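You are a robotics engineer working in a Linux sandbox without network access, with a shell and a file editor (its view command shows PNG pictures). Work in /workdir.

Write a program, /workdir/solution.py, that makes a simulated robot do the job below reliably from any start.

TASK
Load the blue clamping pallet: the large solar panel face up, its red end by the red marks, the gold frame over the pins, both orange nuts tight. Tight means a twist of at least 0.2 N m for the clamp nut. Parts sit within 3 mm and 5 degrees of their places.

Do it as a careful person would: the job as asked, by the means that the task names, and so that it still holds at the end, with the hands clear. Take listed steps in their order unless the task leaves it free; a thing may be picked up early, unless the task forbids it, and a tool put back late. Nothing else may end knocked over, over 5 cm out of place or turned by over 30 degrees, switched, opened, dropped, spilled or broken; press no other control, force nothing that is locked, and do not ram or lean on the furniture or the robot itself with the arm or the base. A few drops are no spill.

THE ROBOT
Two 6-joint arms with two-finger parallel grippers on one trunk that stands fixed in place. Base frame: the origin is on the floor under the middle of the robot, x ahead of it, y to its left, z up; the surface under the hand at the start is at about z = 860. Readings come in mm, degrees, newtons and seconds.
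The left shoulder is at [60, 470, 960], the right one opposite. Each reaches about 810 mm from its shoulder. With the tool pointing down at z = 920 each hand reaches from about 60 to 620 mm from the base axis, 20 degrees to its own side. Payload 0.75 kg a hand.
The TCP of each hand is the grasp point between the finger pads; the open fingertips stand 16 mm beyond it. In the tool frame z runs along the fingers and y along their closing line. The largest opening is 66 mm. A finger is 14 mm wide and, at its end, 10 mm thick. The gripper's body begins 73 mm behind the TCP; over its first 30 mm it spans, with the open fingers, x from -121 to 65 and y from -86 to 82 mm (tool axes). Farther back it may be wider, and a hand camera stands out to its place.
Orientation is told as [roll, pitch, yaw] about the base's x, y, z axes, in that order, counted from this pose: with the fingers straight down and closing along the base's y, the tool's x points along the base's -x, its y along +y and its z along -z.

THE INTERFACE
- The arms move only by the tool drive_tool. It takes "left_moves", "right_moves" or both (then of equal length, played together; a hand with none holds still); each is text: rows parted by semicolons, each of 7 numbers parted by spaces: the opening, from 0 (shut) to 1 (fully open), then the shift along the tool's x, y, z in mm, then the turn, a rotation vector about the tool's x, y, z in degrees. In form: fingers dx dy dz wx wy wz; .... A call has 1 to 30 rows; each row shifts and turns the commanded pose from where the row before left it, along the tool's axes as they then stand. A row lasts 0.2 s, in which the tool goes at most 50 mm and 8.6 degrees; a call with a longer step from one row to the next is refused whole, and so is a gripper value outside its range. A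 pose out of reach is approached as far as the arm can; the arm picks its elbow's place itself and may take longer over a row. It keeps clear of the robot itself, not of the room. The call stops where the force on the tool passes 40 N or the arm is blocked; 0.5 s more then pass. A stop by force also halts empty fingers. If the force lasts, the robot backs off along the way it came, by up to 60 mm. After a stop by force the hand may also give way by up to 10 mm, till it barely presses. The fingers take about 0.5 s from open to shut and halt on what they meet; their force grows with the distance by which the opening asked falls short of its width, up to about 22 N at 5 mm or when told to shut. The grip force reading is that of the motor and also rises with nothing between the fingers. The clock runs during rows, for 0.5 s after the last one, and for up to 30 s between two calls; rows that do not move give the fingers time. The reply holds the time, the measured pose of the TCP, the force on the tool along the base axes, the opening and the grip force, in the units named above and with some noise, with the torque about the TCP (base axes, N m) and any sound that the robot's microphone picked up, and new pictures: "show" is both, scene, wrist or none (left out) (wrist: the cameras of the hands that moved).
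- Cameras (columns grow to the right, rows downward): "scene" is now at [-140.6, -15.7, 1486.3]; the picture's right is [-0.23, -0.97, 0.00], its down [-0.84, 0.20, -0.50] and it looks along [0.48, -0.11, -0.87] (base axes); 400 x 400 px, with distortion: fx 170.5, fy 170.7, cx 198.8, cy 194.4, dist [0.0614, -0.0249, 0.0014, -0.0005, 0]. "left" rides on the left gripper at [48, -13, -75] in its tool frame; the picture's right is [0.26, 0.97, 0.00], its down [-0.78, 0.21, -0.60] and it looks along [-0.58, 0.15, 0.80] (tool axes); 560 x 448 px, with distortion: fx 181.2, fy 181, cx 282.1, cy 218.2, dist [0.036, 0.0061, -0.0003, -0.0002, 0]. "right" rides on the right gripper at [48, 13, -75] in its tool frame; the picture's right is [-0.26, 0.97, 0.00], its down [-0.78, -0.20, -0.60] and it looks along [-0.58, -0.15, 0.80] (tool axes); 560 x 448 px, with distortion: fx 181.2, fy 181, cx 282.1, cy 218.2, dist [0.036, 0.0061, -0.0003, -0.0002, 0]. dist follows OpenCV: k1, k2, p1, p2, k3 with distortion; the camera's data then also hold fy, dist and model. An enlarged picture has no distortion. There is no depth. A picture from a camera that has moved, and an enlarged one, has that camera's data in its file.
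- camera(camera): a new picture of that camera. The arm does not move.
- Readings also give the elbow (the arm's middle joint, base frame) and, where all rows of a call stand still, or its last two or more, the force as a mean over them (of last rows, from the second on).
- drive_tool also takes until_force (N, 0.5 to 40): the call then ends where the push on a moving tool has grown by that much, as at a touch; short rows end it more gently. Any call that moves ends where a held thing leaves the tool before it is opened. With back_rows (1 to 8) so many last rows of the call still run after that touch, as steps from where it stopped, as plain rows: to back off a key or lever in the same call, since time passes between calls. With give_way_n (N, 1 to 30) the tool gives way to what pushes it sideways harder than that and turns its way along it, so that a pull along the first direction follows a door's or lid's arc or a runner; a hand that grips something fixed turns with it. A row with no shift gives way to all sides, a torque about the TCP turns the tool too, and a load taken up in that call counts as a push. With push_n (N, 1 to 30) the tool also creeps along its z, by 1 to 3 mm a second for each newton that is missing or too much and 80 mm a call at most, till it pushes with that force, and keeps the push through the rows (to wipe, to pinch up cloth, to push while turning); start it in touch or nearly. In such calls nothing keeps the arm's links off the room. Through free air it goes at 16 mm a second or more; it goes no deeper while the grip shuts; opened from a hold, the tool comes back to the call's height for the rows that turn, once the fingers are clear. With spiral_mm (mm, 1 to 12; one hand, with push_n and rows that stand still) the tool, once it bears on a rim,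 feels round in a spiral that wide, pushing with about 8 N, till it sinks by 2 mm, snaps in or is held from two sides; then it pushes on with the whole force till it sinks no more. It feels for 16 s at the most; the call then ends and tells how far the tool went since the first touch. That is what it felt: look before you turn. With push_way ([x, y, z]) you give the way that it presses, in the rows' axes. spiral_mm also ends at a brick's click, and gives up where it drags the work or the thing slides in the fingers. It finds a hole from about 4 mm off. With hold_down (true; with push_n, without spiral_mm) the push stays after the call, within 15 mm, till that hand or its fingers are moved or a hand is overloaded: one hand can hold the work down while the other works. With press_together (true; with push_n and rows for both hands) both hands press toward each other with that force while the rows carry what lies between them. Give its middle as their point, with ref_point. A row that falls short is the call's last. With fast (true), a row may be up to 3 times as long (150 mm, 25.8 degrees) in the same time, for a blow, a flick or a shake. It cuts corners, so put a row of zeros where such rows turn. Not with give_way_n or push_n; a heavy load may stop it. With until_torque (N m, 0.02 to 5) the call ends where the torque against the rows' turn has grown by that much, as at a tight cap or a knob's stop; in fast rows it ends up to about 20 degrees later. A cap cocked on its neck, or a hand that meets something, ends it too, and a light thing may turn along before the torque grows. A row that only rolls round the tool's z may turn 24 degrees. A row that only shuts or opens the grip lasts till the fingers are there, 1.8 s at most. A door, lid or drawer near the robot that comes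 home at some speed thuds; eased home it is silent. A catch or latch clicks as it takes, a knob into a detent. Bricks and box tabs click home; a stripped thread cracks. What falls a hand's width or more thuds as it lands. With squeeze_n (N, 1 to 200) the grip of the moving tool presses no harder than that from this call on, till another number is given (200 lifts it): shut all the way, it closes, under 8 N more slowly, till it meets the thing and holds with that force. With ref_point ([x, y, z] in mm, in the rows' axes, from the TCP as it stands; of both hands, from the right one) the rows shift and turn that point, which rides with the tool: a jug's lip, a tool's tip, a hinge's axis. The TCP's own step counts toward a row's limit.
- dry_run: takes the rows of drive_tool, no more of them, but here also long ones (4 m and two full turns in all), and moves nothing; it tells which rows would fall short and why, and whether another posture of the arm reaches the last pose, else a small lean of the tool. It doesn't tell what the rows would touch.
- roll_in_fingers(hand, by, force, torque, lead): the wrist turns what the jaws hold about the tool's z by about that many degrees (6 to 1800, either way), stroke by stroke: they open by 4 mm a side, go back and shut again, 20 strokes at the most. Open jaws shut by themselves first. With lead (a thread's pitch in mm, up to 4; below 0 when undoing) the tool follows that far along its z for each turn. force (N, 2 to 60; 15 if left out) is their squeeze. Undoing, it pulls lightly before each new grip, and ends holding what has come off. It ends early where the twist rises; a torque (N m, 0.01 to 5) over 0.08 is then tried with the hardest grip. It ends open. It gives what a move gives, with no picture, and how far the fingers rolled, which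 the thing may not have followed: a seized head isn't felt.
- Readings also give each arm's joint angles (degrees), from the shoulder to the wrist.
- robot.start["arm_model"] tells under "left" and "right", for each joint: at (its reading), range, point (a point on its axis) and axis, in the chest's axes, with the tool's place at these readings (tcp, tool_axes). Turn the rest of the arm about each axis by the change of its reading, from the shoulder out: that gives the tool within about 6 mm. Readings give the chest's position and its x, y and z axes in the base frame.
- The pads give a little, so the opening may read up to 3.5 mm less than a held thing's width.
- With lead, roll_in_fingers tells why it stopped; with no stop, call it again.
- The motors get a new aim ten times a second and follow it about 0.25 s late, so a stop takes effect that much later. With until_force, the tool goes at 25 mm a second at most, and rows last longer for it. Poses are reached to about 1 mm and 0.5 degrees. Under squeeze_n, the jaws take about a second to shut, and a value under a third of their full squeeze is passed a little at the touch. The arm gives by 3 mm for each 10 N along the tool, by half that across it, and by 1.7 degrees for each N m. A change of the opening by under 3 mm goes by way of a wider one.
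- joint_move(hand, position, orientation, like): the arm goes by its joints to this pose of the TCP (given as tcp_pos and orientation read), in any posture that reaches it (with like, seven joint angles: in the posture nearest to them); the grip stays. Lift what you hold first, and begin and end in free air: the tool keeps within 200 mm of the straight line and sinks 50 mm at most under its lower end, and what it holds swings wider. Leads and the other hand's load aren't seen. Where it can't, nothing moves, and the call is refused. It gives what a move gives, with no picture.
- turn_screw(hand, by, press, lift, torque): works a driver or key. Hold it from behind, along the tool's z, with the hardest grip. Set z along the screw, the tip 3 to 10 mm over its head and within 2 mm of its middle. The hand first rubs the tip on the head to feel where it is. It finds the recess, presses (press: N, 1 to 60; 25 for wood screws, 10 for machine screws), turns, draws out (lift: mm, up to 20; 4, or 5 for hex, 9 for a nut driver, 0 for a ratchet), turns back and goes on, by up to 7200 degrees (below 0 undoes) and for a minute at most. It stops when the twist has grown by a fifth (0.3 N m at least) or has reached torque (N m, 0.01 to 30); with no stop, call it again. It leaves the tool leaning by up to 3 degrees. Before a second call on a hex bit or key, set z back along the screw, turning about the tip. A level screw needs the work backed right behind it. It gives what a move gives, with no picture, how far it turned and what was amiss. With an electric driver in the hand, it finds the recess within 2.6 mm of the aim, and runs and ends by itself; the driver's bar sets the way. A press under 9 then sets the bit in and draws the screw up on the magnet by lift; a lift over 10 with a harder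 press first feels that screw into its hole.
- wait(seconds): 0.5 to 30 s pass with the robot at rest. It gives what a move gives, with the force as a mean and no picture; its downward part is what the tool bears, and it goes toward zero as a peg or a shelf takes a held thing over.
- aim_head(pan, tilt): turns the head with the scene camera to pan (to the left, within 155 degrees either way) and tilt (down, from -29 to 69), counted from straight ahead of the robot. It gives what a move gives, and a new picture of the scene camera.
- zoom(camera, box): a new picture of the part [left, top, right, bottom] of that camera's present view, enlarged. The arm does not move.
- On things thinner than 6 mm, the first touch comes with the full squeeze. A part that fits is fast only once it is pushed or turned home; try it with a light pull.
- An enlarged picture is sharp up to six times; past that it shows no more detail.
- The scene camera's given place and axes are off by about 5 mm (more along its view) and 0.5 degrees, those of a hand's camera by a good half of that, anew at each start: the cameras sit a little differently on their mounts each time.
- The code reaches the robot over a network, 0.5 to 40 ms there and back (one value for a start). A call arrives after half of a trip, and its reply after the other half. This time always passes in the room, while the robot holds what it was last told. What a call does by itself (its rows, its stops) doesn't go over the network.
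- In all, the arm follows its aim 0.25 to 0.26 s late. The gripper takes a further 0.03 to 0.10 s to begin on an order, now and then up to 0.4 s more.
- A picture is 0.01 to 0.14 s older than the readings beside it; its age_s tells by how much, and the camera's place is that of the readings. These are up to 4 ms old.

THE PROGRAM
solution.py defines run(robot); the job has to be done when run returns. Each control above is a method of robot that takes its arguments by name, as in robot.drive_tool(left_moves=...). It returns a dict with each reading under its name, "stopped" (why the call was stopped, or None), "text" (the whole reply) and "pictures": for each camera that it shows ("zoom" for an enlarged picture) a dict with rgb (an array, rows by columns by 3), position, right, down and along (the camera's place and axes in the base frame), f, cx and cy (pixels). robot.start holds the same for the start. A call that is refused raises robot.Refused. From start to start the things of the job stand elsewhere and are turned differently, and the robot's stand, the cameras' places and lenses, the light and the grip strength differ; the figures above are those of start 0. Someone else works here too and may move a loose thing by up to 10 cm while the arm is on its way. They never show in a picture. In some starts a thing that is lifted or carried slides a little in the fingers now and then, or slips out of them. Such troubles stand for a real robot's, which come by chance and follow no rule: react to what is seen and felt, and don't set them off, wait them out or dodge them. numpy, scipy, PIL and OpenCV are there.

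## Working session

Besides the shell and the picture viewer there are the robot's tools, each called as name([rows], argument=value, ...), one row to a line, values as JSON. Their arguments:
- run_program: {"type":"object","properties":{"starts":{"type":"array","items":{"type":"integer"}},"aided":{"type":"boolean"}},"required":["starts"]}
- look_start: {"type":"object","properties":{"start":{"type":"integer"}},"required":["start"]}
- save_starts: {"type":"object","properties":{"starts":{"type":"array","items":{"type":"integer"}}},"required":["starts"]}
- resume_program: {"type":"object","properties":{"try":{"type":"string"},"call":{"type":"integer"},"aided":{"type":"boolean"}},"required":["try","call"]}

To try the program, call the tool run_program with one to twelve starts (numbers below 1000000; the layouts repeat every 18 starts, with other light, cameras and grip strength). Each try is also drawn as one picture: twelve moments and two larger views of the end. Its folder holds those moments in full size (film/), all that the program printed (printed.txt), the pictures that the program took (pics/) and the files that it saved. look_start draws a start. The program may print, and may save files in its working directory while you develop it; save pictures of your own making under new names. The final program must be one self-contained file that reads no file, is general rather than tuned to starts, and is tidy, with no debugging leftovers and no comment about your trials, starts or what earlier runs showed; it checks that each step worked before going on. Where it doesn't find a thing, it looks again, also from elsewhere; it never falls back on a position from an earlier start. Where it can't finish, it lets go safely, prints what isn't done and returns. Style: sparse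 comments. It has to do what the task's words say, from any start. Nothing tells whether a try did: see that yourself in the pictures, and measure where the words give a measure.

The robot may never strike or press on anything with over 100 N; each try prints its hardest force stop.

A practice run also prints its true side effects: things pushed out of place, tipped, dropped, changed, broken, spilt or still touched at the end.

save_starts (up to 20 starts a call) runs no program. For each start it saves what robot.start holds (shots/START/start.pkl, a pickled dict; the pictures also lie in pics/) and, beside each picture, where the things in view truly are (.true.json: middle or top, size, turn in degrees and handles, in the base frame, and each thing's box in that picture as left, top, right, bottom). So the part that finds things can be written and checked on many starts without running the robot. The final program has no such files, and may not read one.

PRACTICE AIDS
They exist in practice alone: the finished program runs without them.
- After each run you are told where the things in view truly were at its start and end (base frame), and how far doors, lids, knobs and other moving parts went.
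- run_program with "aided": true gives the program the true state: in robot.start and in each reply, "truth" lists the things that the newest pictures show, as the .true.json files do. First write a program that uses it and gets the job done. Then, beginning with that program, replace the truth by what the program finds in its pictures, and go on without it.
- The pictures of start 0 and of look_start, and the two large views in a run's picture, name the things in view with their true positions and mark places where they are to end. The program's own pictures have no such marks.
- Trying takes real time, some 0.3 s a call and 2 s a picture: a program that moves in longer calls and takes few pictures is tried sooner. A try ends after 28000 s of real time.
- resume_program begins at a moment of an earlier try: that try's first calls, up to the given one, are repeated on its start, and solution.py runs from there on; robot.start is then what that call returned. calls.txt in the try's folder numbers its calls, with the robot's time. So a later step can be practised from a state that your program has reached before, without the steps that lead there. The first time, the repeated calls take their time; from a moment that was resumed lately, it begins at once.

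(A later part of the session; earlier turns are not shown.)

```bash
cd /workdir && cat src/d_3_job.py
```

```text
# ---------------------------------------------------------------- the job

FIRM = (3, 3, 1, 0.5, 0.5, 2)
STROKE, NUT_GRIP = 160.0, 35.0
SEATED_TORQUE, LEAST_TORQUE, GOOD_TORQUE = 0.09, 0.25, 0.34


class Job:
    def __init__(self, robot):
        self.arms = {hand: Arm(robot, hand) for hand in SIDE}
        self.bench = Bench(robot)
        self.plan = Planner(self.bench)
        self.arm = self.home = None
        self.surveyed = self.inspected = False

    # -------- seeing

    def calibrate(self):
        for arm in self.arms.values():
            arm.park()
            found = [arm.find_camera()]
            for yaw in (-60, 20):
                if found[-1][0] < 0.85:
                    arm.move(upright(330, 330 * SIDE[arm.hand], 1010, yaw * SIDE[arm.hand]))
                    found.append(arm.find_camera())
            arm.mount = max(found, key=lambda f: f[0])[1]
            arm.park()

    def survey(self):
        for arm in self.arms.values():
            arm.park()
        self.arm, self.inspected = None, False
        for pan, tilt in ((0, 50), (-15, 56), (15, 44)):
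            missing = [part for part in self.bench.survey(self.bench.scene_views(pan, tilt)) if part is not self.bench.board]
            if not missing:
                self.surveyed = True
                if self.home is None:
                    self.home = place_of(self.bench.pallet.T)
                    self.bench.right = min(part.footprint()[:, 1].min() for part in self.bench.loose()) - 22
                return
        raise Trouble("the %s cannot be found" % missing[0].name)

    def picture(self, *parts, margin=0.0):
        arm = self.arm
        if arm.held:
            self.bench.put(arm.held, arm.at @ arm.held_at)
        points = np.vstack([carry(part.T, part.shape.corners) for part in parts])
        return arm.view(np.vstack([points + (x, y, 0) for x in (-margin, margin) for y in (-margin, margin)]))

    def see(self, part, view=None, reach=0.0, doubt=None, anyhow=False):
        """Measure a part with the working hand's camera, searching within `reach` of where it was, and at any height and tilt if asked."""
        arm, bench = self.arm, self.bench
        view = view or self.picture(part, margin=0.6 * reach)
        if arm.held not in (None, part):
            view = view.without(arm.held.solids())
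        guesses = [part.T]
        if reach:
            places = bench.seek(part, [view], around(part.T, reach), [part.T[2, 3]], yaw_of(part.T) + np.arange(-16, 17, 4))
            guesses += [pose(T[:3, 3], turn((0, 0, yaw_of(T) - yaw_of(part.T))) @ part.T[:3, :3]) for T in places]
        if anyhow:
            tilts = [(0, 0, 0)] if part in bench.nuts else [(0, 0, 0), (17, 0, 0), (-17, 0, 0), (0, 12, 0), (0, -12, 0)]
            places = bench.seek(part, [view], around(part.T, reach), TABLE + np.arange(0, 31, 10), yaw_of(part.T) + np.arange(-16, 17, 4))
            guesses += [T @ pose(R=turn(tilt)) for T in places for tilt in tilts]
        fit = bench.fit(part, [view], guesses, doubt)
        if fit is None:
            raise Trouble("the %s is not where it was" % part.name)
        lies_flat = part.dragged and not arm.held and not doubt and fit.share > 0.7 and part.T[2, 3] < TABLE + 5
        bench.put(part, arm.level(fit.T) if lies_flat else fit.T)
        if part is arm.held:
            arm.held_at = inv(arm.at) @ part.T

    def face(self, part, aside=0.0):
        """Bring the camera to where it shows the whole part."""
        way = part.T[:2, 3] - shoulder(self.arm.hand)[:2]
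        self.arm.opening = 1.0
        self.arm.hover(upright(*part.T[:2, 3], TABLE + 110, np.degrees(np.arctan2(way[1], way[0]))) @ flat(70, aside, 0))

    def use(self, hand):
        """Make this arm the working one: the other goes aside, and this one takes its bearings on the pallet."""
        arm, pallet = self.arms[hand], self.bench.pallet
        if self.arm is not arm:
            if self.arm:
                self.arm.park()
            self.arm, sightings = arm, []
            for aside in (-45, 45) if arm.doubt[5, 5] > 1 else (0,):
                self.face(pallet, aside)
                self.see(pallet, reach=45)
                self.see(pallet)
                sightings.append(arm.sighting(pallet.T))
            arm.correct(lambda offsets: (sightings[0](offsets) - sightings[-1](offsets))[:2, 3], (0.7, 0.7))
            self.bench.put(pallet, sightings[-1](arm.offsets))
            note("USE", hand, arm.offsets, np.sqrt(np.diag(arm.doubt)), brief(pallet.T))  # dev
        return arm

    def inspect(self, part):
        """Measure how a part lies on others, such as the board: the room for the fingers depends on it."""
        board = self.bench.board
        self.use("right" if part.T[1, 3] < 40 else "left")
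        self.face(part)
        self.see(part, reach=40, anyhow=True)
        self.see(part)
        if board.T is not None and np.linalg.norm(board.T[:2, 3] - part.T[:2, 3]) < 170:
            view = self.picture(board, margin=20).without(part.solids())
            guesses = self.bench.seek(board, [view], around(board.T, 35), [TABLE], yaw_of(board.T) + np.arange(-8, 9, 2))
            fit = self.bench.fit(board, [view], guesses)
            board.T = fit.T if fit else board.T
        self.inspected = True

    # -------- handling

    def take(self, part, hand, k):
        """Close the fingers on a part with its k-th grip."""
        arm, grip = self.use(hand), part.grips[k]
        note("TAKE", part.name, hand, k, untwist(grip @ pose((0, 0, TIP), DOWN)))  # dev
        part.costs[k] += 5
        arm.opening = part.opening / OPENING
        arm.hover(part.T @ grip)
        self.see(part, reach=35)
        if overreach(hand, part.T @ grip) > FULL_STRETCH - EASY_STRETCH or self.plan.taking(part)[list(SIDE).index(hand), k] > BARRED + 200:
            raise Trouble("the %s needs another grip" % part.name)
        for above in (28, 14):
            if arm.lower(part.T @ grip, above):
                raise Trouble("the fingers met something over the %s" % part.name)
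            self.see(part)
        thin = part is self.bench.panel
        arm.lower(part.T @ grip, -4 if thin else 0, 8 if thin else 3)
        note("  down", arm.lack(part.T @ grip), arm.force)  # dev
        if -arm.lack(part.T @ grip)[2] > part.slack + 1.5:
            raise Trouble("the fingers did not get down beside the %s" % part.name)
        for _ in range(4):
            if arm.lack(part.T @ grip)[2] > (4 if thin else 1.5):
                arm.nudge(raised(part.T @ grip, -2 * thin))
        arm.bear(3 if thin else 0)
        arm.fingers(0)
        note("  shut", arm.width, arm.force, arm.lack(part.T @ grip))  # dev
        self.check_grip(part)
        arm.held, arm.held_at = part, inv(arm.at) @ part.T
        self.see(part, reach=8)
        part.costs[k] -= 5

    def check_grip(self, part):
        if not -4.5 < self.arm.width - part.width < 2.5:
            raise Trouble("the %s is not held" % part.name)

    def lift(self):
        arm = self.arm
        arm.rise()
        self.check_grip(arm.held)
        self.see(arm.held)
        note("  held", untwist(inv(arm.held_at) @ pose((0, 0, TIP), DOWN)))  # dev

    def release(self):
        arm, part = self.arm, self.arm.held
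        arm.bear(3)
        self.bench.put(part, arm.at @ arm.held_at)
        arm.held = None
        arm.fingers(part.opening)
        arm.rise()

    def lay_down(self):
        """Lay the held part on a free place of the table, from where it can be loaded."""
        arm, grip = self.arm, inv(self.arm.held_at)
        target = arm.above(flats(self.plan.best_place(arm.held, arm.hand, grip)) @ grip, TABLE)
        note("LAY", brief(target @ arm.held_at))  # dev
        arm.hover(target)
        arm.lower(target, -3, 8)
        self.release()

    def shift(self, part, hand, k, goal):
        """Bring a part to another place on the table; heavy ones slide there."""
        note("SHIFT", part.name, hand, k, place_of(part.T), goal)  # dev
        planned, dragged = yaw_of(part.T), part.dragged and part.T[2, 3] < TABLE + 5
        self.take(part, hand, k)
        arm = self.arm
        if dragged:
            start = place_of(part.T)
            start[2] = planned + wrap(start[2] - planned)
            stops = flats(np.linspace(start, goal, 9)) @ inv(flats(start)) @ arm.at
            arm.move(*stops[1:], step=8)
            arm.nudge(stops[-1])
            self.check_grip(part)
            self.release()
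        else:
            self.lift()
            self.lay_down()
        self.see(part, reach=20, anyhow=not dragged)

    def slide(self, part):
        """Draw a part out onto the bare table: under the shut fingertips, or with them in its window."""
        hand, lean, way = self.plan.best_slide(part)
        note("SLIDE", part.name, hand, lean, place_of(part.T), way)  # dev
        arm = self.use(hand)
        arm.opening = 1.0
        arm.hover(touch_pose(part, hand, lean))
        self.see(part, reach=20)
        arm.fingers(0)
        if not arm.lower(touch_pose(part, hand, lean), -5, 10):
            raise Trouble("the %s was not felt" % part.name)
        if not part.middle:
            way = way + 12 * unit(way)
        start, steps = raised(arm.at, 0 if part.middle else 2), int(np.linalg.norm(way) / 4) + 1
        arm.trim = np.zeros(6)
        for k in range(1, steps + 1):
            z = min(start[2, 3], arm.at[2, 3]) if part.middle else start[2, 3]
            q = arm.joints_at(shifted(start, way * k / steps + (0, 0, z - start[2, 3])))
            arm.go([raised(arm.aim_for(q, q - arm.joints), -5 if part.middle else 0)])
            note("   slide", arm.at[:3, 3], arm.force)  # dev
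        arm.rise()
        self.surveyed = False

    def align(self, seat, reach=0.0):
        """Measure the held part and the pallet in one picture. Tells the tool's goal and how far the part is off its seat."""
        arm, pallet = self.arm, self.bench.pallet
        self.check_grip(arm.held)
        view = self.picture(pallet, arm.held, margin=0.5 * reach)
        self.see(arm.held, self.picture(arm.held) if arm.held in self.bench.nuts else view)
        self.see(pallet, view, reach, (15, 15, 2, 1, 1, 8) if reach else FIRM)
        off = untwist(inv(pallet.T @ seat) @ arm.held.T)
        note("  off", off, arm.force)  # dev
        return pallet.T @ seat @ inv(arm.held_at), off

    def insert(self, seat, entry, play, depth):
        """Lower the held part into its seat. It enters `entry` above it and must come within `depth` of it."""
        arm = self.arm
        arm.hover(self.bench.pallet.T @ seat @ inv(arm.held_at))
        target, off = self.align(seat, 25)
        if overreach(arm.hand, target) > FULL_STRETCH - EASY_STRETCH:
            raise Trouble("the pallet is out of reach")
        for above in (entry + 13, entry + 5):
            arm.lower(target, above)
            target, off = self.align(seat)
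        for _ in range(5):
            arm.lower(target, -4, entry + 8)
            target, off = self.align(seat)
            if off[2] < depth and np.abs(off[:2]).max() < play:
                return
            arm.move(raised(arm.at, 7), step=5)
            target, off = self.align(seat)
        raise Trouble("the %s does not go into its place" % arm.held.name)

    def off_seat(self, part, seat):
        """How far a part that was let go on the pallet is off its seat."""
        pallet = self.bench.pallet
        view = self.picture(pallet)
        self.see(part, self.picture(part) if part in self.bench.nuts else view)
        self.see(pallet, view.without(part.solids()), doubt=FIRM)
        off = untwist(inv(pallet.T @ seat) @ part.T)
        note("  SEATED", part.name, off)  # dev
        return off

    def place_panel(self, panel):
        """Lay the panel into its nest; where the fingers would meet the pallet first, it drops the last bit."""
        pallet, seat = self.bench.pallet, panel.seats[0]
        tips = corners((-7, 7, -36, 36, TIP, TIP))
        tips = np.vstack([tips, tips * (1, 0.76, 1)])
        stands = excess(pallet.depth(carry(pallet.T @ seat @ inv(self.arm.held_at), tips)).max(), 0)
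        note("  stands", stands)  # dev
        self.insert(raised(seat, stands), 2, 1.3, 1.5)
        self.release()
        off = self.off_seat(panel, seat)
        if np.abs(off[:3]).max() < 1.6 and np.abs(off[3:5]).max() < 1.3:
            panel.seat, panel.done, pallet.shape = seat, True, pallet_with_panel(*off[:2])

    def place_frame(self, frame):
        seat = frame.seats[0]
        self.insert(seat, 15, 2.5, 3)
        self.release()
        if np.abs(self.off_seat(frame, seat)).max() < 2.5:
            frame.seat, frame.done, self.bench.pallet.shape = seat, True, PALLET_WITH_FRAME

    def place_nut(self, nut):
        """Set the held nut on a stud, the camera looking along the pallet and the wrist free to turn on."""
        arm, seat = self.arm, self.bench.open_seats(nut)[0]
        twisted = heading(arm.hand, self.bench.pallet.T @ seat @ pose(R=DOWN))[1]
        arm.held_at = pose(arm.held_at[:3, 3], DOWN)
        self.insert(seat @ flat(0, 0, 0, (twisted + 25) % 180 - 25 - twisted), 0, 1.8, 1.5)
        nut.seat = raised(seat, -1)
        self.screw(nut)

    # -------- the nuts

    def nut_gap(self, nut):
        """The height of a nut on its stud over the frame. The pallet may have swung round with it."""
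        pallet = self.bench.pallet
        stud, view = carry(pallet.T, nut.seat[:3, 3]), self.picture(pallet, margin=20)
        turns = [pose(stud, turn((0, 0, by))) @ pose(-stud) @ pallet.T for by in (0, -7, -14, -21, -28)]
        fit = self.bench.fit(pallet, [view], turns, (5, 5, 2, 0.5, 0.5, 4), 0.75)
        if fit is None:
            raise Trouble("the pallet is not where it was")
        self.bench.put(pallet, fit.T)
        self.see(nut, reach=6)
        x, y, z = carry(inv(pallet.T), nut.T[:3, 3])
        note("  nut at", x, y, z, brief(pallet.T), *tr(self.arm))  # dev
        if np.hypot(x - nut.seat[0, 3], y) > 4:
            raise Trouble("the nut is not on its stud")
        nut.seat = flat(nut.seat[0, 3], 0, max(z, FRAME_TOP))
        return z - FRAME_TOP

    def wind_back(self, nut, wrist):
        self.arm.bear()
        self.arm.fingers(nut.opening)
        self.arm.roll(wrist - self.arm.joints[5])

    def regrip(self, nut, height):
        """Close the open fingers on a nut again, with their tips at this height."""
        arm = self.arm
        target = upright(*nut.T[:2, 3], height + TIP, sum(heading(arm.hand, arm.at)))
        for _ in range(8):
            if (np.abs(arm.lack(target)[:3]) < (1, 1, 1.5)).all():
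                break
            arm.nudge(target)
        note("  regrip", arm.lack(target))  # dev
        arm.bear()
        arm.fingers(0)
        self.check_grip(nut)

    def run_down(self, gap):
        """One stroke of the wrist; by steps when the nut is near the frame. Tells whether the nut has come to bear."""
        arm = self.arm
        arm.bear(8)
        for _ in range(int(2 * STROKE / 20) + 1):
            arm.roll(min(STROKE - arm.joints[5], 20 if gap < 1.7 else 360))
            if arm.torque - np.median(arm.idle_torques) > SEATED_TORQUE:
                return True
            arm.idle_torques.append(arm.torque)
            if arm.joints[5] > STROKE - 5:
                break
        return False

    def screw(self, nut):
        """Run the gripped nut down its stud till it is about to bear on the frame."""
        arm, gap = self.arm, nut.seat[2, 3] - FRAME_TOP
        arm.held = None
        for stroke in range(14):
            bears = self.run_down(gap)
            self.wind_back(nut, -STROKE)
            gap = self.nut_gap(nut)
            if gap < (1.6 if bears else 0.9):
                nut.down = True
                arm.rise()
                return
            self.regrip(nut, self.bench.pallet.T[2, 3] + NUT_GRIP + 0.5 * gap)
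            if stroke >= 3 and gap > 5.5:
                arm.held, arm.held_at, nut.seat = nut, inv(arm.at) @ nut.T, None
                raise Trouble("the nut does not take the thread")
        raise Trouble("the nut does not run down")

    def brace(self, nut, hand):
        """Steady the pallet with the other hand, its fingers loosely round the other nut, and hand over to this one."""
        pallet, other = self.bench.pallet, next(name for name in SIDE if name != hand)
        self.use(hand)
        stands = pallet.T
        arm = self.use(other)
        grip = braces(nut)[self.plan.bracing(nut, pallet.T)[list(SIDE).index(other)].argmin()]
        arm.opening = 1.0
        arm.hover(raised(pallet.T @ grip, 45))
        self.see(pallet, reach=20, doubt=pallet.doubt)
        arm.lower(pallet.T @ grip, 22)
        self.see(pallet, doubt=pallet.doubt)
        arm.lower(pallet.T @ grip, 0, 3)
        arm.bear()
        arm.fingers(0)
        note("  BRACE", other, arm.width, arm.lack(pallet.T @ grip), arm.force)  # dev
        if arm.width < 20:
            raise Trouble("the pallet is not held")
        arm.fingers(arm.width + 4)
        self.arm = self.arms[hand]
        self.bench.put(pallet, stands)

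    def tighten(self, nut):
        """Twist the gripped nut till the wrist feels enough torque, keeping the gripper's long side from the other hand."""
        arm, pallet = self.arm, self.bench.pallet
        arm.held = None
        toward = yaw_of(pallet.T) + (180 if nut.seat[0, 3] > 0 else 0)
        facing = wrap(arm.joints[5] + sum(heading(arm.hand, arm.at)) - toward)
        first, last = np.clip((facing - 300, facing - 60) if facing > 0 else (facing + 60, facing + 300), -STROKE, STROKE)
        for _ in range(12):
            self.wind_back(nut, first - 10)
            for _ in range(2):
                arm.roll(5)
                arm.idle_torques.append(arm.torque)
            self.see(nut, reach=6)
            self.regrip(nut, nut.T[2, 3] + NUT_GRIP - FRAME_TOP)
            torques, widths = [0.0], []
            while arm.joints[5] < last - 5 and len(torques) < 40:
                arm.roll(min(last - arm.joints[5], 6 if torques[-1] > 0.17 else 20))
                torques.append(arm.torque - np.median(arm.idle_torques))
                widths.append(arm.width)
                note("   twist", "%.0f T %.2f e %.1f w %.1f tip %.1f" % (arm.joints[5], torques[-1], wrap(joints_for(arm.hand, arm.aim)[5] - arm.joints[5]), arm.width, arm.at[2, 3] - TIP - nut.T[2, 3]), *tr(arm)[1:])  # dev
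            reached = np.mean(sorted(torques)[-3:])
            note("TIGHT", reached, np.ptp(widths), np.median(arm.idle_torques))  # dev
            if reached > GOOD_TORQUE or reached > LEAST_TORQUE and np.ptp(widths) > 0.7:
                nut.done = True
                break
        arm.bear()
        arm.fingers(nut.opening)
        arm.rise()
        for each in self.arms.values():
            each.park()
        self.arm = None
        if not nut.done:
            raise Trouble("the nut does not come tight")

    # -------- the order of the work

    def pending(self):
        """The parts that are still to be loaded, in their order."""
        bench = self.bench
        if all(nut.down for nut in bench.nuts):
            nuts = sorted(bench.nuts, key=lambda nut: self.plan.loading(nut).min())
        else:
            nuts = sorted(bench.nuts, key=lambda nut: (nut.down, nut.seat is None, np.linalg.norm(nut.T[:2, 3] - bench.pallet.T[:2, 3])))
        return [part for part in (bench.panel, bench.frame, *nuts) if not part.done]

    def fetch(self, part, later):
        """Grip a part if one grip reaches both it and its seat; else move the pallet or the part to make that so."""
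        cost = self.plan.loading(part)
        if cost.min() < BARRED:
            hand, k = np.unravel_index(cost.argmin(), cost.shape)
            if part.down:
                self.brace(part, list(SIDE)[hand])
            self.take(part, list(SIDE)[hand], part.seating[k])
            return True
        move = self.plan.next_move(part, later)
        if move:
            self.shift(*move)
        elif part.seat is None:
            self.slide(part)
        else:
            raise Trouble("the pallet cannot be brought within reach")
        return False

    def bring_home(self):
        """Slide the pallet back toward where it stood. Tells whether it is as near as it can be brought."""
        def away(poses):
            turned = wrap(np.degrees(np.arctan2(poses[..., 1, 0], poses[..., 0, 0])) - self.home[2])
            return np.hypot(np.linalg.norm(poses[..., :2, 3] - self.home[:2], axis=-1), 1.5 * turned)

        pallet = self.bench.pallet
        if away(pallet.T) < 32:
            return True
        best, hand, k, goal = self.plan.best_move(pallet, lambda poses: 5 * away(poses))
        if hand is None or away(flats(goal)) > away(pallet.T) - 10:
            return True
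        self.shift(pallet, hand, k, goal)
        return False

    def advance(self):
        """Do the next piece of the job. Tells whether any was left."""
        bench = self.bench
        if not self.surveyed:
            self.survey()
        parts = self.pending()
        if not parts:
            return not self.bring_home()
        part = parts[0]
        if part.seat is None and not self.inspected:
            self.inspect(part)
        if self.fetch(part, parts[1:]):
            if part.down:
                self.tighten(part)
            elif part.seat is not None:
                self.screw(part)
            else:
                self.lift()
                {"panel": self.place_panel, "frame": self.place_frame, "nut": self.place_nut}[part.name](part)
        return True

    def let_go(self):
        """Lay down what the hand carries, and take the hand away."""
        arm = self.arm
        self.surveyed = False
        if arm is None:
            return
        with contextlib.suppress(Trouble):
            if arm.held and arm.held.seat is None and (arm.at @ arm.held_at)[2, 3] > TABLE + 5:
                self.check_grip(arm.held)
                self.lay_down()
        arm.held = None
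        for step in (arm.bear, lambda: arm.fingers(max(arm.width + 9, 38)), arm.rise):
            with contextlib.suppress(Trouble):
                step()


def run(robot):
    job = Job(robot)
    bench, troubles = job.bench, []
    job.calibrate()
    for _ in range(40):
        try:
            if len(troubles) > 11 or not job.advance():
                break
        except (Trouble, robot.Refused) as trouble:
            note("TROUBLE", trouble)  # dev
            troubles.append(trouble)
            job.let_go()
    for arm in job.arms.values():
        with contextlib.suppress(Trouble):
            arm.park()
    left = [part.name for part in (bench.panel, bench.frame, *bench.nuts) if not part.done]
    if left:
        print("Not done: %s. Last trouble: %s." % (", ".join(left), troubles[-1] if troubles else "too many moves"))
    else:
        print("The pallet is loaded and both nuts are tight.")
```

```bash
cd /workdir && cat src/a_geom.py src/c_arm.py
```

```text
"""Load the clamping pallet: solar panel, clamp frame, two nuts."""
import contextlib
import copy
import itertools

import cv2
import numpy as np
from scipy.spatial.transform import Rotation

TABLE = 860.0
TIP = 16.0
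OPENING = 66.0
SIDE = {"left": 1, "right": -1}
DOWN = np.diag([-1.0, 1.0, -1.0])


class Trouble(Exception):
    pass


# ---------------------------------------------------------------- geometry

def turn(vec):
    return Rotation.from_rotvec(vec, degrees=True).as_matrix()


def rotvec(R):
    return Rotation.from_matrix(R[:3, :3]).as_rotvec(degrees=True)


def pose(p=(0, 0, 0), R=None):
    T = np.eye(4)
    T[:3, 3] = p
    if R is not None:
        T[:3, :3] = R
    return T


def flat(x, y, z, yaw=0.0):
    return pose((x, y, z), turn((0, 0, yaw)))


def flats(places):
    """Poses on the table from an array of (x, y, yaw)."""
    T = np.tile(flat(0, 0, TABLE), places.shape[:-1] + (1, 1))
    cos, sin = np.cos(np.radians(places[..., 2])), np.sin(np.radians(places[..., 2]))
    T[..., 0, 0], T[..., 0, 1], T[..., 1, 0], T[..., 1, 1], T[..., :2, 3] = cos, -sin, sin, cos, places[..., :2]
    return T


def place_of(T):
    return np.r_[T[:2, 3], yaw_of(T)]


def twist(v):
    return pose(v[:3], turn(v[3:]))


def untwist(T):
    return np.r_[T[:3, 3], rotvec(T)]


def inv(T):
    return pose(-T[:3, :3].T @ T[:3, 3], T[:3, :3].T)


def carry(T, points):
    return np.asarray(points, float) @ T[:3, :3].T + T[:3, 3]


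def carry_all(poses, points):
    return points @ np.swapaxes(poses[..., :3, :3], -1, -2) + poses[..., None, :3, 3]


def shifted(T, by):
    return pose(T[:3, 3] + by, T[:3, :3])


def yaw_of(T):
    return np.degrees(np.arctan2(T[1, 0], T[0, 0]))


def tilt_of(T):
    return np.degrees(np.arccos(np.clip(T[2, 2], -1, 1)))


def wrap(angle):
    return (angle + 180) % 360 - 180


def excess(value, limit):
    return np.maximum(value - limit, 0)


def unit(v):
    return v / np.maximum(np.linalg.norm(v, axis=-1, keepdims=True), 1e-9)


def corners(box):
    return np.array(list(itertools.product(box[0:2], box[2:4], box[4:6])), float)



# ---------------------------------------------------------------- the arms

UPPER_ARM, FOREARM, HAND = np.hypot(60, 300), 300.0, 200.0
FLANGE = np.array([[0, 0, 1.0], [0, 1, 0], [-1, 0, 0]])
EASY_STRETCH, FULL_STRETCH = 578.0, 597.0
CLEAR = TABLE + 56


def shoulder(hand):
    return np.array([60.0, 470 * SIDE[hand], 960])


def forward(hand, q):
    upper = turn((0, 0, q[0])) @ turn((0, q[1], 0))
    fore = upper @ turn((0, q[2], 0))
    last = fore @ Rotation.from_euler("XYX", q[3:], degrees=True).as_matrix()
    return pose(shoulder(hand) + upper @ (60, 0, 300) + fore @ (FOREARM, 0, 0) + last @ (HAND, 0, 0), last @ FLANGE)


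def wrist_place(hand, T):
    return T[..., :3, 3] - HAND * T[..., :3, 2] - shoulder(hand)


def joints_for(hand, T):
    x, y, z = wrist_place(hand, T)
    d = min(np.linalg.norm((x, y, z)), UPPER_ARM + FOREARM - 3)
    rise = np.arctan2(z, np.hypot(x, y))
    upper = rise + np.arccos((UPPER_ARM ** 2 + d ** 2 - FOREARM ** 2) / (2 * UPPER_ARM * d))
    fore = rise - np.arccos((FOREARM ** 2 + d ** 2 - UPPER_ARM ** 2) / (2 * FOREARM * d))
    swing, lift, pitch = np.degrees([np.arctan2(y, x), np.arctan2(300, 60) - upper, -fore])
    wrist = (turn((0, 0, swing)) @ turn((0, pitch, 0))).T @ T[:3, :3] @ FLANGE.T
    return np.r_[swing, lift, pitch - lift, Rotation.from_matrix(wrist).as_euler("XYX", degrees=True)]


def heading(hand, T):
    """The tool's yaw as (direction of the arm, twist of the wrist against it)."""
    wrist = wrist_place(hand, T)
    swing = np.degrees(np.arctan2(wrist[..., 1], wrist[..., 0]))
    yaw = np.degrees(np.arctan2(-T[..., 1, 0] - T[..., 0, 1], T[..., 1, 1] - T[..., 0, 0]))
    return swing, wrap(yaw - swing)


def overreach(hand, T):
    """How far tool poses lie beyond the arm's easy range; below zero within it."""
    wrist = wrist_place(hand, T)
    backward = -(unit(wrist[..., :2]) * T[..., :2, 2]).sum(-1)
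    return np.max([np.linalg.norm(wrist, axis=-1) - EASY_STRETCH, 2 * (np.abs(heading(hand, T)[1]) - 160), 200 * (backward - 0.42)], 0)


def within_reach(hand, T):
    wrist = wrist_place(hand, T)
    over = excess(np.linalg.norm(wrist[:2]), np.sqrt(FULL_STRETCH ** 2 - wrist[2] ** 2))
    return shifted(T, np.r_[-over * unit(wrist[:2]), 0])


def softness(hand, q):
    """How far each joint's command must lead it: against gravity, and either way against friction."""
    reach = np.linalg.norm(carry(forward(hand, q), (0, 0, -30))[:2] - shoulder(hand)[:2])
    return np.array([0, -0.003 * reach, -0.3, 0, 0, 0]), np.array([0.12, 0.0018 * reach, 0.35, 0.12, 0.2, 0.12])


def upright(x, y, z, yaw):
    return pose((x, y, z), turn((0, 0, yaw)) @ DOWN)


def raised(T, by):
    return shifted(T, (0, 0, by))


class Arm:
    """One arm. `at` is where the tool really is; `aim` is the commanded pose, in the motors' own reckoning."""

    def __init__(self, robot, hand):
        self.robot, self.hand = robot, hand
        self.offsets = np.zeros(6)
        self.doubt = np.diag(np.square([0.3, 1.0, 1.0, 2.0, 2.0, 3.0]))
        self.mount = nominal_mount(hand)
        self.opening = 1.0
        self.held = self.held_at = None
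        self.parked = False
        self.trim = np.zeros(6)
        self.idle_torques = [0.05] * 3
        start = robot.start[hand + "_tcp_pos"]
        self.read(robot.joint_move(hand=hand, position=start, orientation=[0, 0, 0], like=robot.start[hand + "_joint angles"]))
        self.aim = upright(*start, 0)

    def read(self, reply):
        s = -SIDE[self.hand]
        self.joints = np.array(reply[self.hand + "_joint angles"])[[0, 1, 3, 4, 5, 6]] * (s, 1, 1, s, 1, s) - (0, 0, 90, 0, 0, 0)
        self.at = forward(self.hand, self.joints + self.offsets)
        self.width = reply[self.hand + "_width"]
        self.force = np.array(reply[self.hand + "_ft_force"])
        self.torque = reply[self.hand + "_wrist_torque"][2]
        self.reply = reply

    def sighting(self, T):
        """Where a thing that is now seen at T lies, as a function of the joint offsets."""
        joints, seen = self.joints, inv(self.at) @ T
        return lambda offsets: forward(self.hand, joints + offsets) @ seen

    def correct(self, miss, noise):
        """Change the joint offsets so that miss(offsets) comes nearer to zero, unless it is too large to believe."""
        now = miss(self.offsets)
        slope = np.stack([(miss(self.offsets + 0.01 * e) - now) / 0.01 for e in np.eye(6)], 1)
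        self.doubt += np.eye(6) * 0.03 ** 2
        trust = np.linalg.inv(slope @ self.doubt @ slope.T + np.diag(np.square(noise)))
        if now @ trust @ now < 60:
            gain = self.doubt @ slope.T @ trust
            self.offsets = self.offsets - gain @ now
            self.doubt = self.doubt - gain @ slope @ self.doubt
            self.read(self.reply)

    def level(self, T):
        """Correct the joint offsets by a thing seen at T that lies flat on the table."""
        lies = self.sighting(T)
        self.correct(lambda offsets: np.r_[lies(offsets)[2, 3] - TABLE, np.degrees(lies(offsets)[:2, 2])], (0.6, 0.4, 0.4))
        return lies(self.offsets)

    def send(self, aims, **options):
        """Command these poses one after the other."""
        self.parked = False
        for k in range(0, len(aims), 30):
            rows = []
            for aim in aims[k:k + 30]:
                rows.append(" ".join("%.3f" % v for v in (self.opening, *untwist(inv(self.aim) @ aim))))
                self.aim = aim
            self.read(self.robot.drive_tool(**{self.hand + "_moves": ";".join(rows)}, **options))
            if self.reply["stopped"]:
                note("stopped", self.hand, self.reply["stopped"], self.at[:3, 3], self.force)  # dev
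                self.aim = forward(self.hand, self.joints)
                raise Trouble("the %s arm was stopped: %s" % (self.hand, self.reply["stopped"]))

    def go(self, aims, step=40):
        self.send([aim for start, end in zip([self.aim, *aims], aims) for aim in self.way(start, end, step, 8.4)])

    def way(self, start, end, step, angle):
        spin = sum(heading(self.hand, end)) - sum(heading(self.hand, start))
        lean = rotvec((turn((0, 0, spin)) @ start[:3, :3]).T @ end[:3, :3])
        shift = end[:3, 3] - start[:3, 3]
        n = int(max(np.linalg.norm(shift) / step, (abs(spin) + np.linalg.norm(lean)) / angle)) + 1
        return [within_reach(self.hand, pose(start[:3, 3] + shift * t, turn((0, 0, spin * t)) @ start[:3, :3] @ turn(lean * t)))
                for t in np.arange(1, n + 1) / n]

    def joints_at(self, T):
        return joints_for(self.hand, within_reach(self.hand, T)) - self.offsets

    def aim_for(self, q, motion):
        """The command that brings the joints to q when they get there by this motion."""
        sag, play = softness(self.hand, q)
        return forward(self.hand, q + sag + self.trim + play * np.clip(wrap(motion) / 0.15, -1, 1))

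    def move(self, *stops, step=25):
        path = [T for start, end in zip([self.at, *stops], stops) for T in self.way(start, end, step, min(7.0, step / 2))]
        joints = np.array([self.joints, *map(self.joints_at, path)])
        self.trim = np.zeros(6)
        self.go([self.aim_for(q, motion) for q, motion in zip(joints[1:], np.diff(joints, axis=0))])

    def above(self, T, level=CLEAR):
        """The pose, raised till the fingers and what they hold are over this level."""
        points = corners((-7, 7, -43, 43, TIP, TIP))
        if self.held:
            points = np.vstack([points, carry(self.held_at, self.held.shape.corners)])
        return raised(T, excess(level, carry(T, points)[:, 2].min()))

    def rise(self):
        self.move(self.above(self.at), step=12)

    def hover(self, T):
        self.move(self.above(self.at), self.above(T), step=15 if self.held else 25)

    def nudge(self, target, free=False):
        """A short move that also makes up for what the last one fell short; in free air that is a lasting error."""
        sag, play = softness(self.hand, self.joints)
        aimed = joints_for(self.hand, self.aim)
        lead = wrap(aimed - self.joints) - sag
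        self.trim = np.clip(self.trim, lead - play, lead + play)
        if free:
            self.aim, self.trim = forward(self.hand, aimed - self.trim), np.zeros(6)
        q = self.joints_at(target)
        self.go([self.aim_for(q, q - self.joints)], 10)

    def lack(self, target):
        return np.r_[target[:3, 3] - self.at[:3, 3], rotvec(target[:3, :3] @ self.at[:3, :3].T)]

    def lower(self, target, above=0.0, feel=0.0):
        """Come down in steps to `above` the target, keeping over it. Tells whether something was touched,
        which is expected only in the last `feel` mm."""
        friction = 4.0
        for _ in range(45):
            lack = self.lack(target)
            height, aside = -lack[2] - above, np.linalg.norm(lack[:2])
            note("   low", lack, self.force, self.trim) if LOUD else 0  # dev
            if self.force[2] > friction + (4.5 if height < feel else 12):
                return True
            if height < 0.6:
                return False
            drop = float(np.clip(height / 3, 1.3, 9)) * (0.4 if aside > 1 + height / 5 else 1)
            before = self.at[2, 3]
            self.nudge(raised(target, above + height - drop), height > feel and self.force[2] < friction + 2)
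            if before - self.at[2, 3] > 0.7 * drop:
                friction = np.clip(self.force[2], friction, friction + 1)
        return True

    def bear(self, depth=0.0):
        """Let the tool float where it is, or bear down by a command so many mm deeper."""
        self.trim = np.zeros(6)
        self.go([raised(self.aim_for(self.joints, np.zeros(6)), -depth)], 10)

    def roll(self, by, sink=0.0):
        n = int(abs(by) / 21) + 1
        self.send([self.aim @ flat(0, 0, sink * k / n, by * k / n) for k in range(1, n + 1)])

    def fingers(self, width):
        self.opening = float(np.clip(width / OPENING, 0, 1))
        self.go([self.aim] * 3)

    def park(self):
        if not self.parked:
            self.opening = 1.0
            self.move(raised(self.at, excess(TABLE + 110, self.at[2, 3])), upright(300, 440 * SIDE[self.hand], 1080, -20 * SIDE[self.hand]))
            self.parked = True

    def view(self, points=None):
        """The hand camera's picture with the fingers masked; with points, enlarged round them."""
        if points is None:
            pic = self.robot.camera(camera=self.hand)["pictures"][self.hand]
        else:
            whole = self.robot.start["pictures"][self.hand]
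            box = box_round(whole, project(whole, carry(inv(self.at @ self.mount), points)), 3.5)
            pic = self.robot.zoom(camera=self.hand, box=box)["pictures"]["zoom"]
        fingers = [carry(self.at, finger_points(hull, side, self.width)) for side in (1, -1) for hull in FINGER_HULLS]
        view = View(pic, self.at @ self.mount).without(fingers)
        VIEWS.append(dict(pic=pic, at=view.at, tool=self.at, hidden=view.hidden, w=self.width, h=self.hand, fits=[]))  # dev
        return view

    def find_camera(self):
        """Where the camera sits on the hand, from its picture of the open fingertips. Tells how well they showed."""
        pic = self.robot.zoom(camera=self.hand, box=[170, 120, 390, 295])["pictures"]["zoom"]
        view, tips = View(pic, nominal_mount(self.hand)), FingerTips(self.width)
        fit = max((Fit([view], tips, pose((x, y, 0)), (4, 4, 4, 0.2, 0.2, 0.2), (25, 12, 6, 3, 3))
                   for x in (-8, -4, 0, 4, 8) for y in (-5, 0, 5)), key=lambda f: f.count)
        note("camera", self.hand, (inv(fit.T) @ view.at)[:3, 3], fit.share)  # dev
        return fit.share, inv(fit.T) @ view.at


def box_round(pic, uv, most):
    size = np.array(pic["rgb"].shape[1::-1])
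    low, high = np.clip(uv.min(0), 0, size), np.clip(uv.max(0), 0, size)
    span = size * np.clip(((high - low + 12) / size).max(), 1 / most, 1)
    corner = np.clip((low + high - span) / 2, 0, size - span)
    return [int(round(v)) for v in (*corner, *(corner + span))]
```

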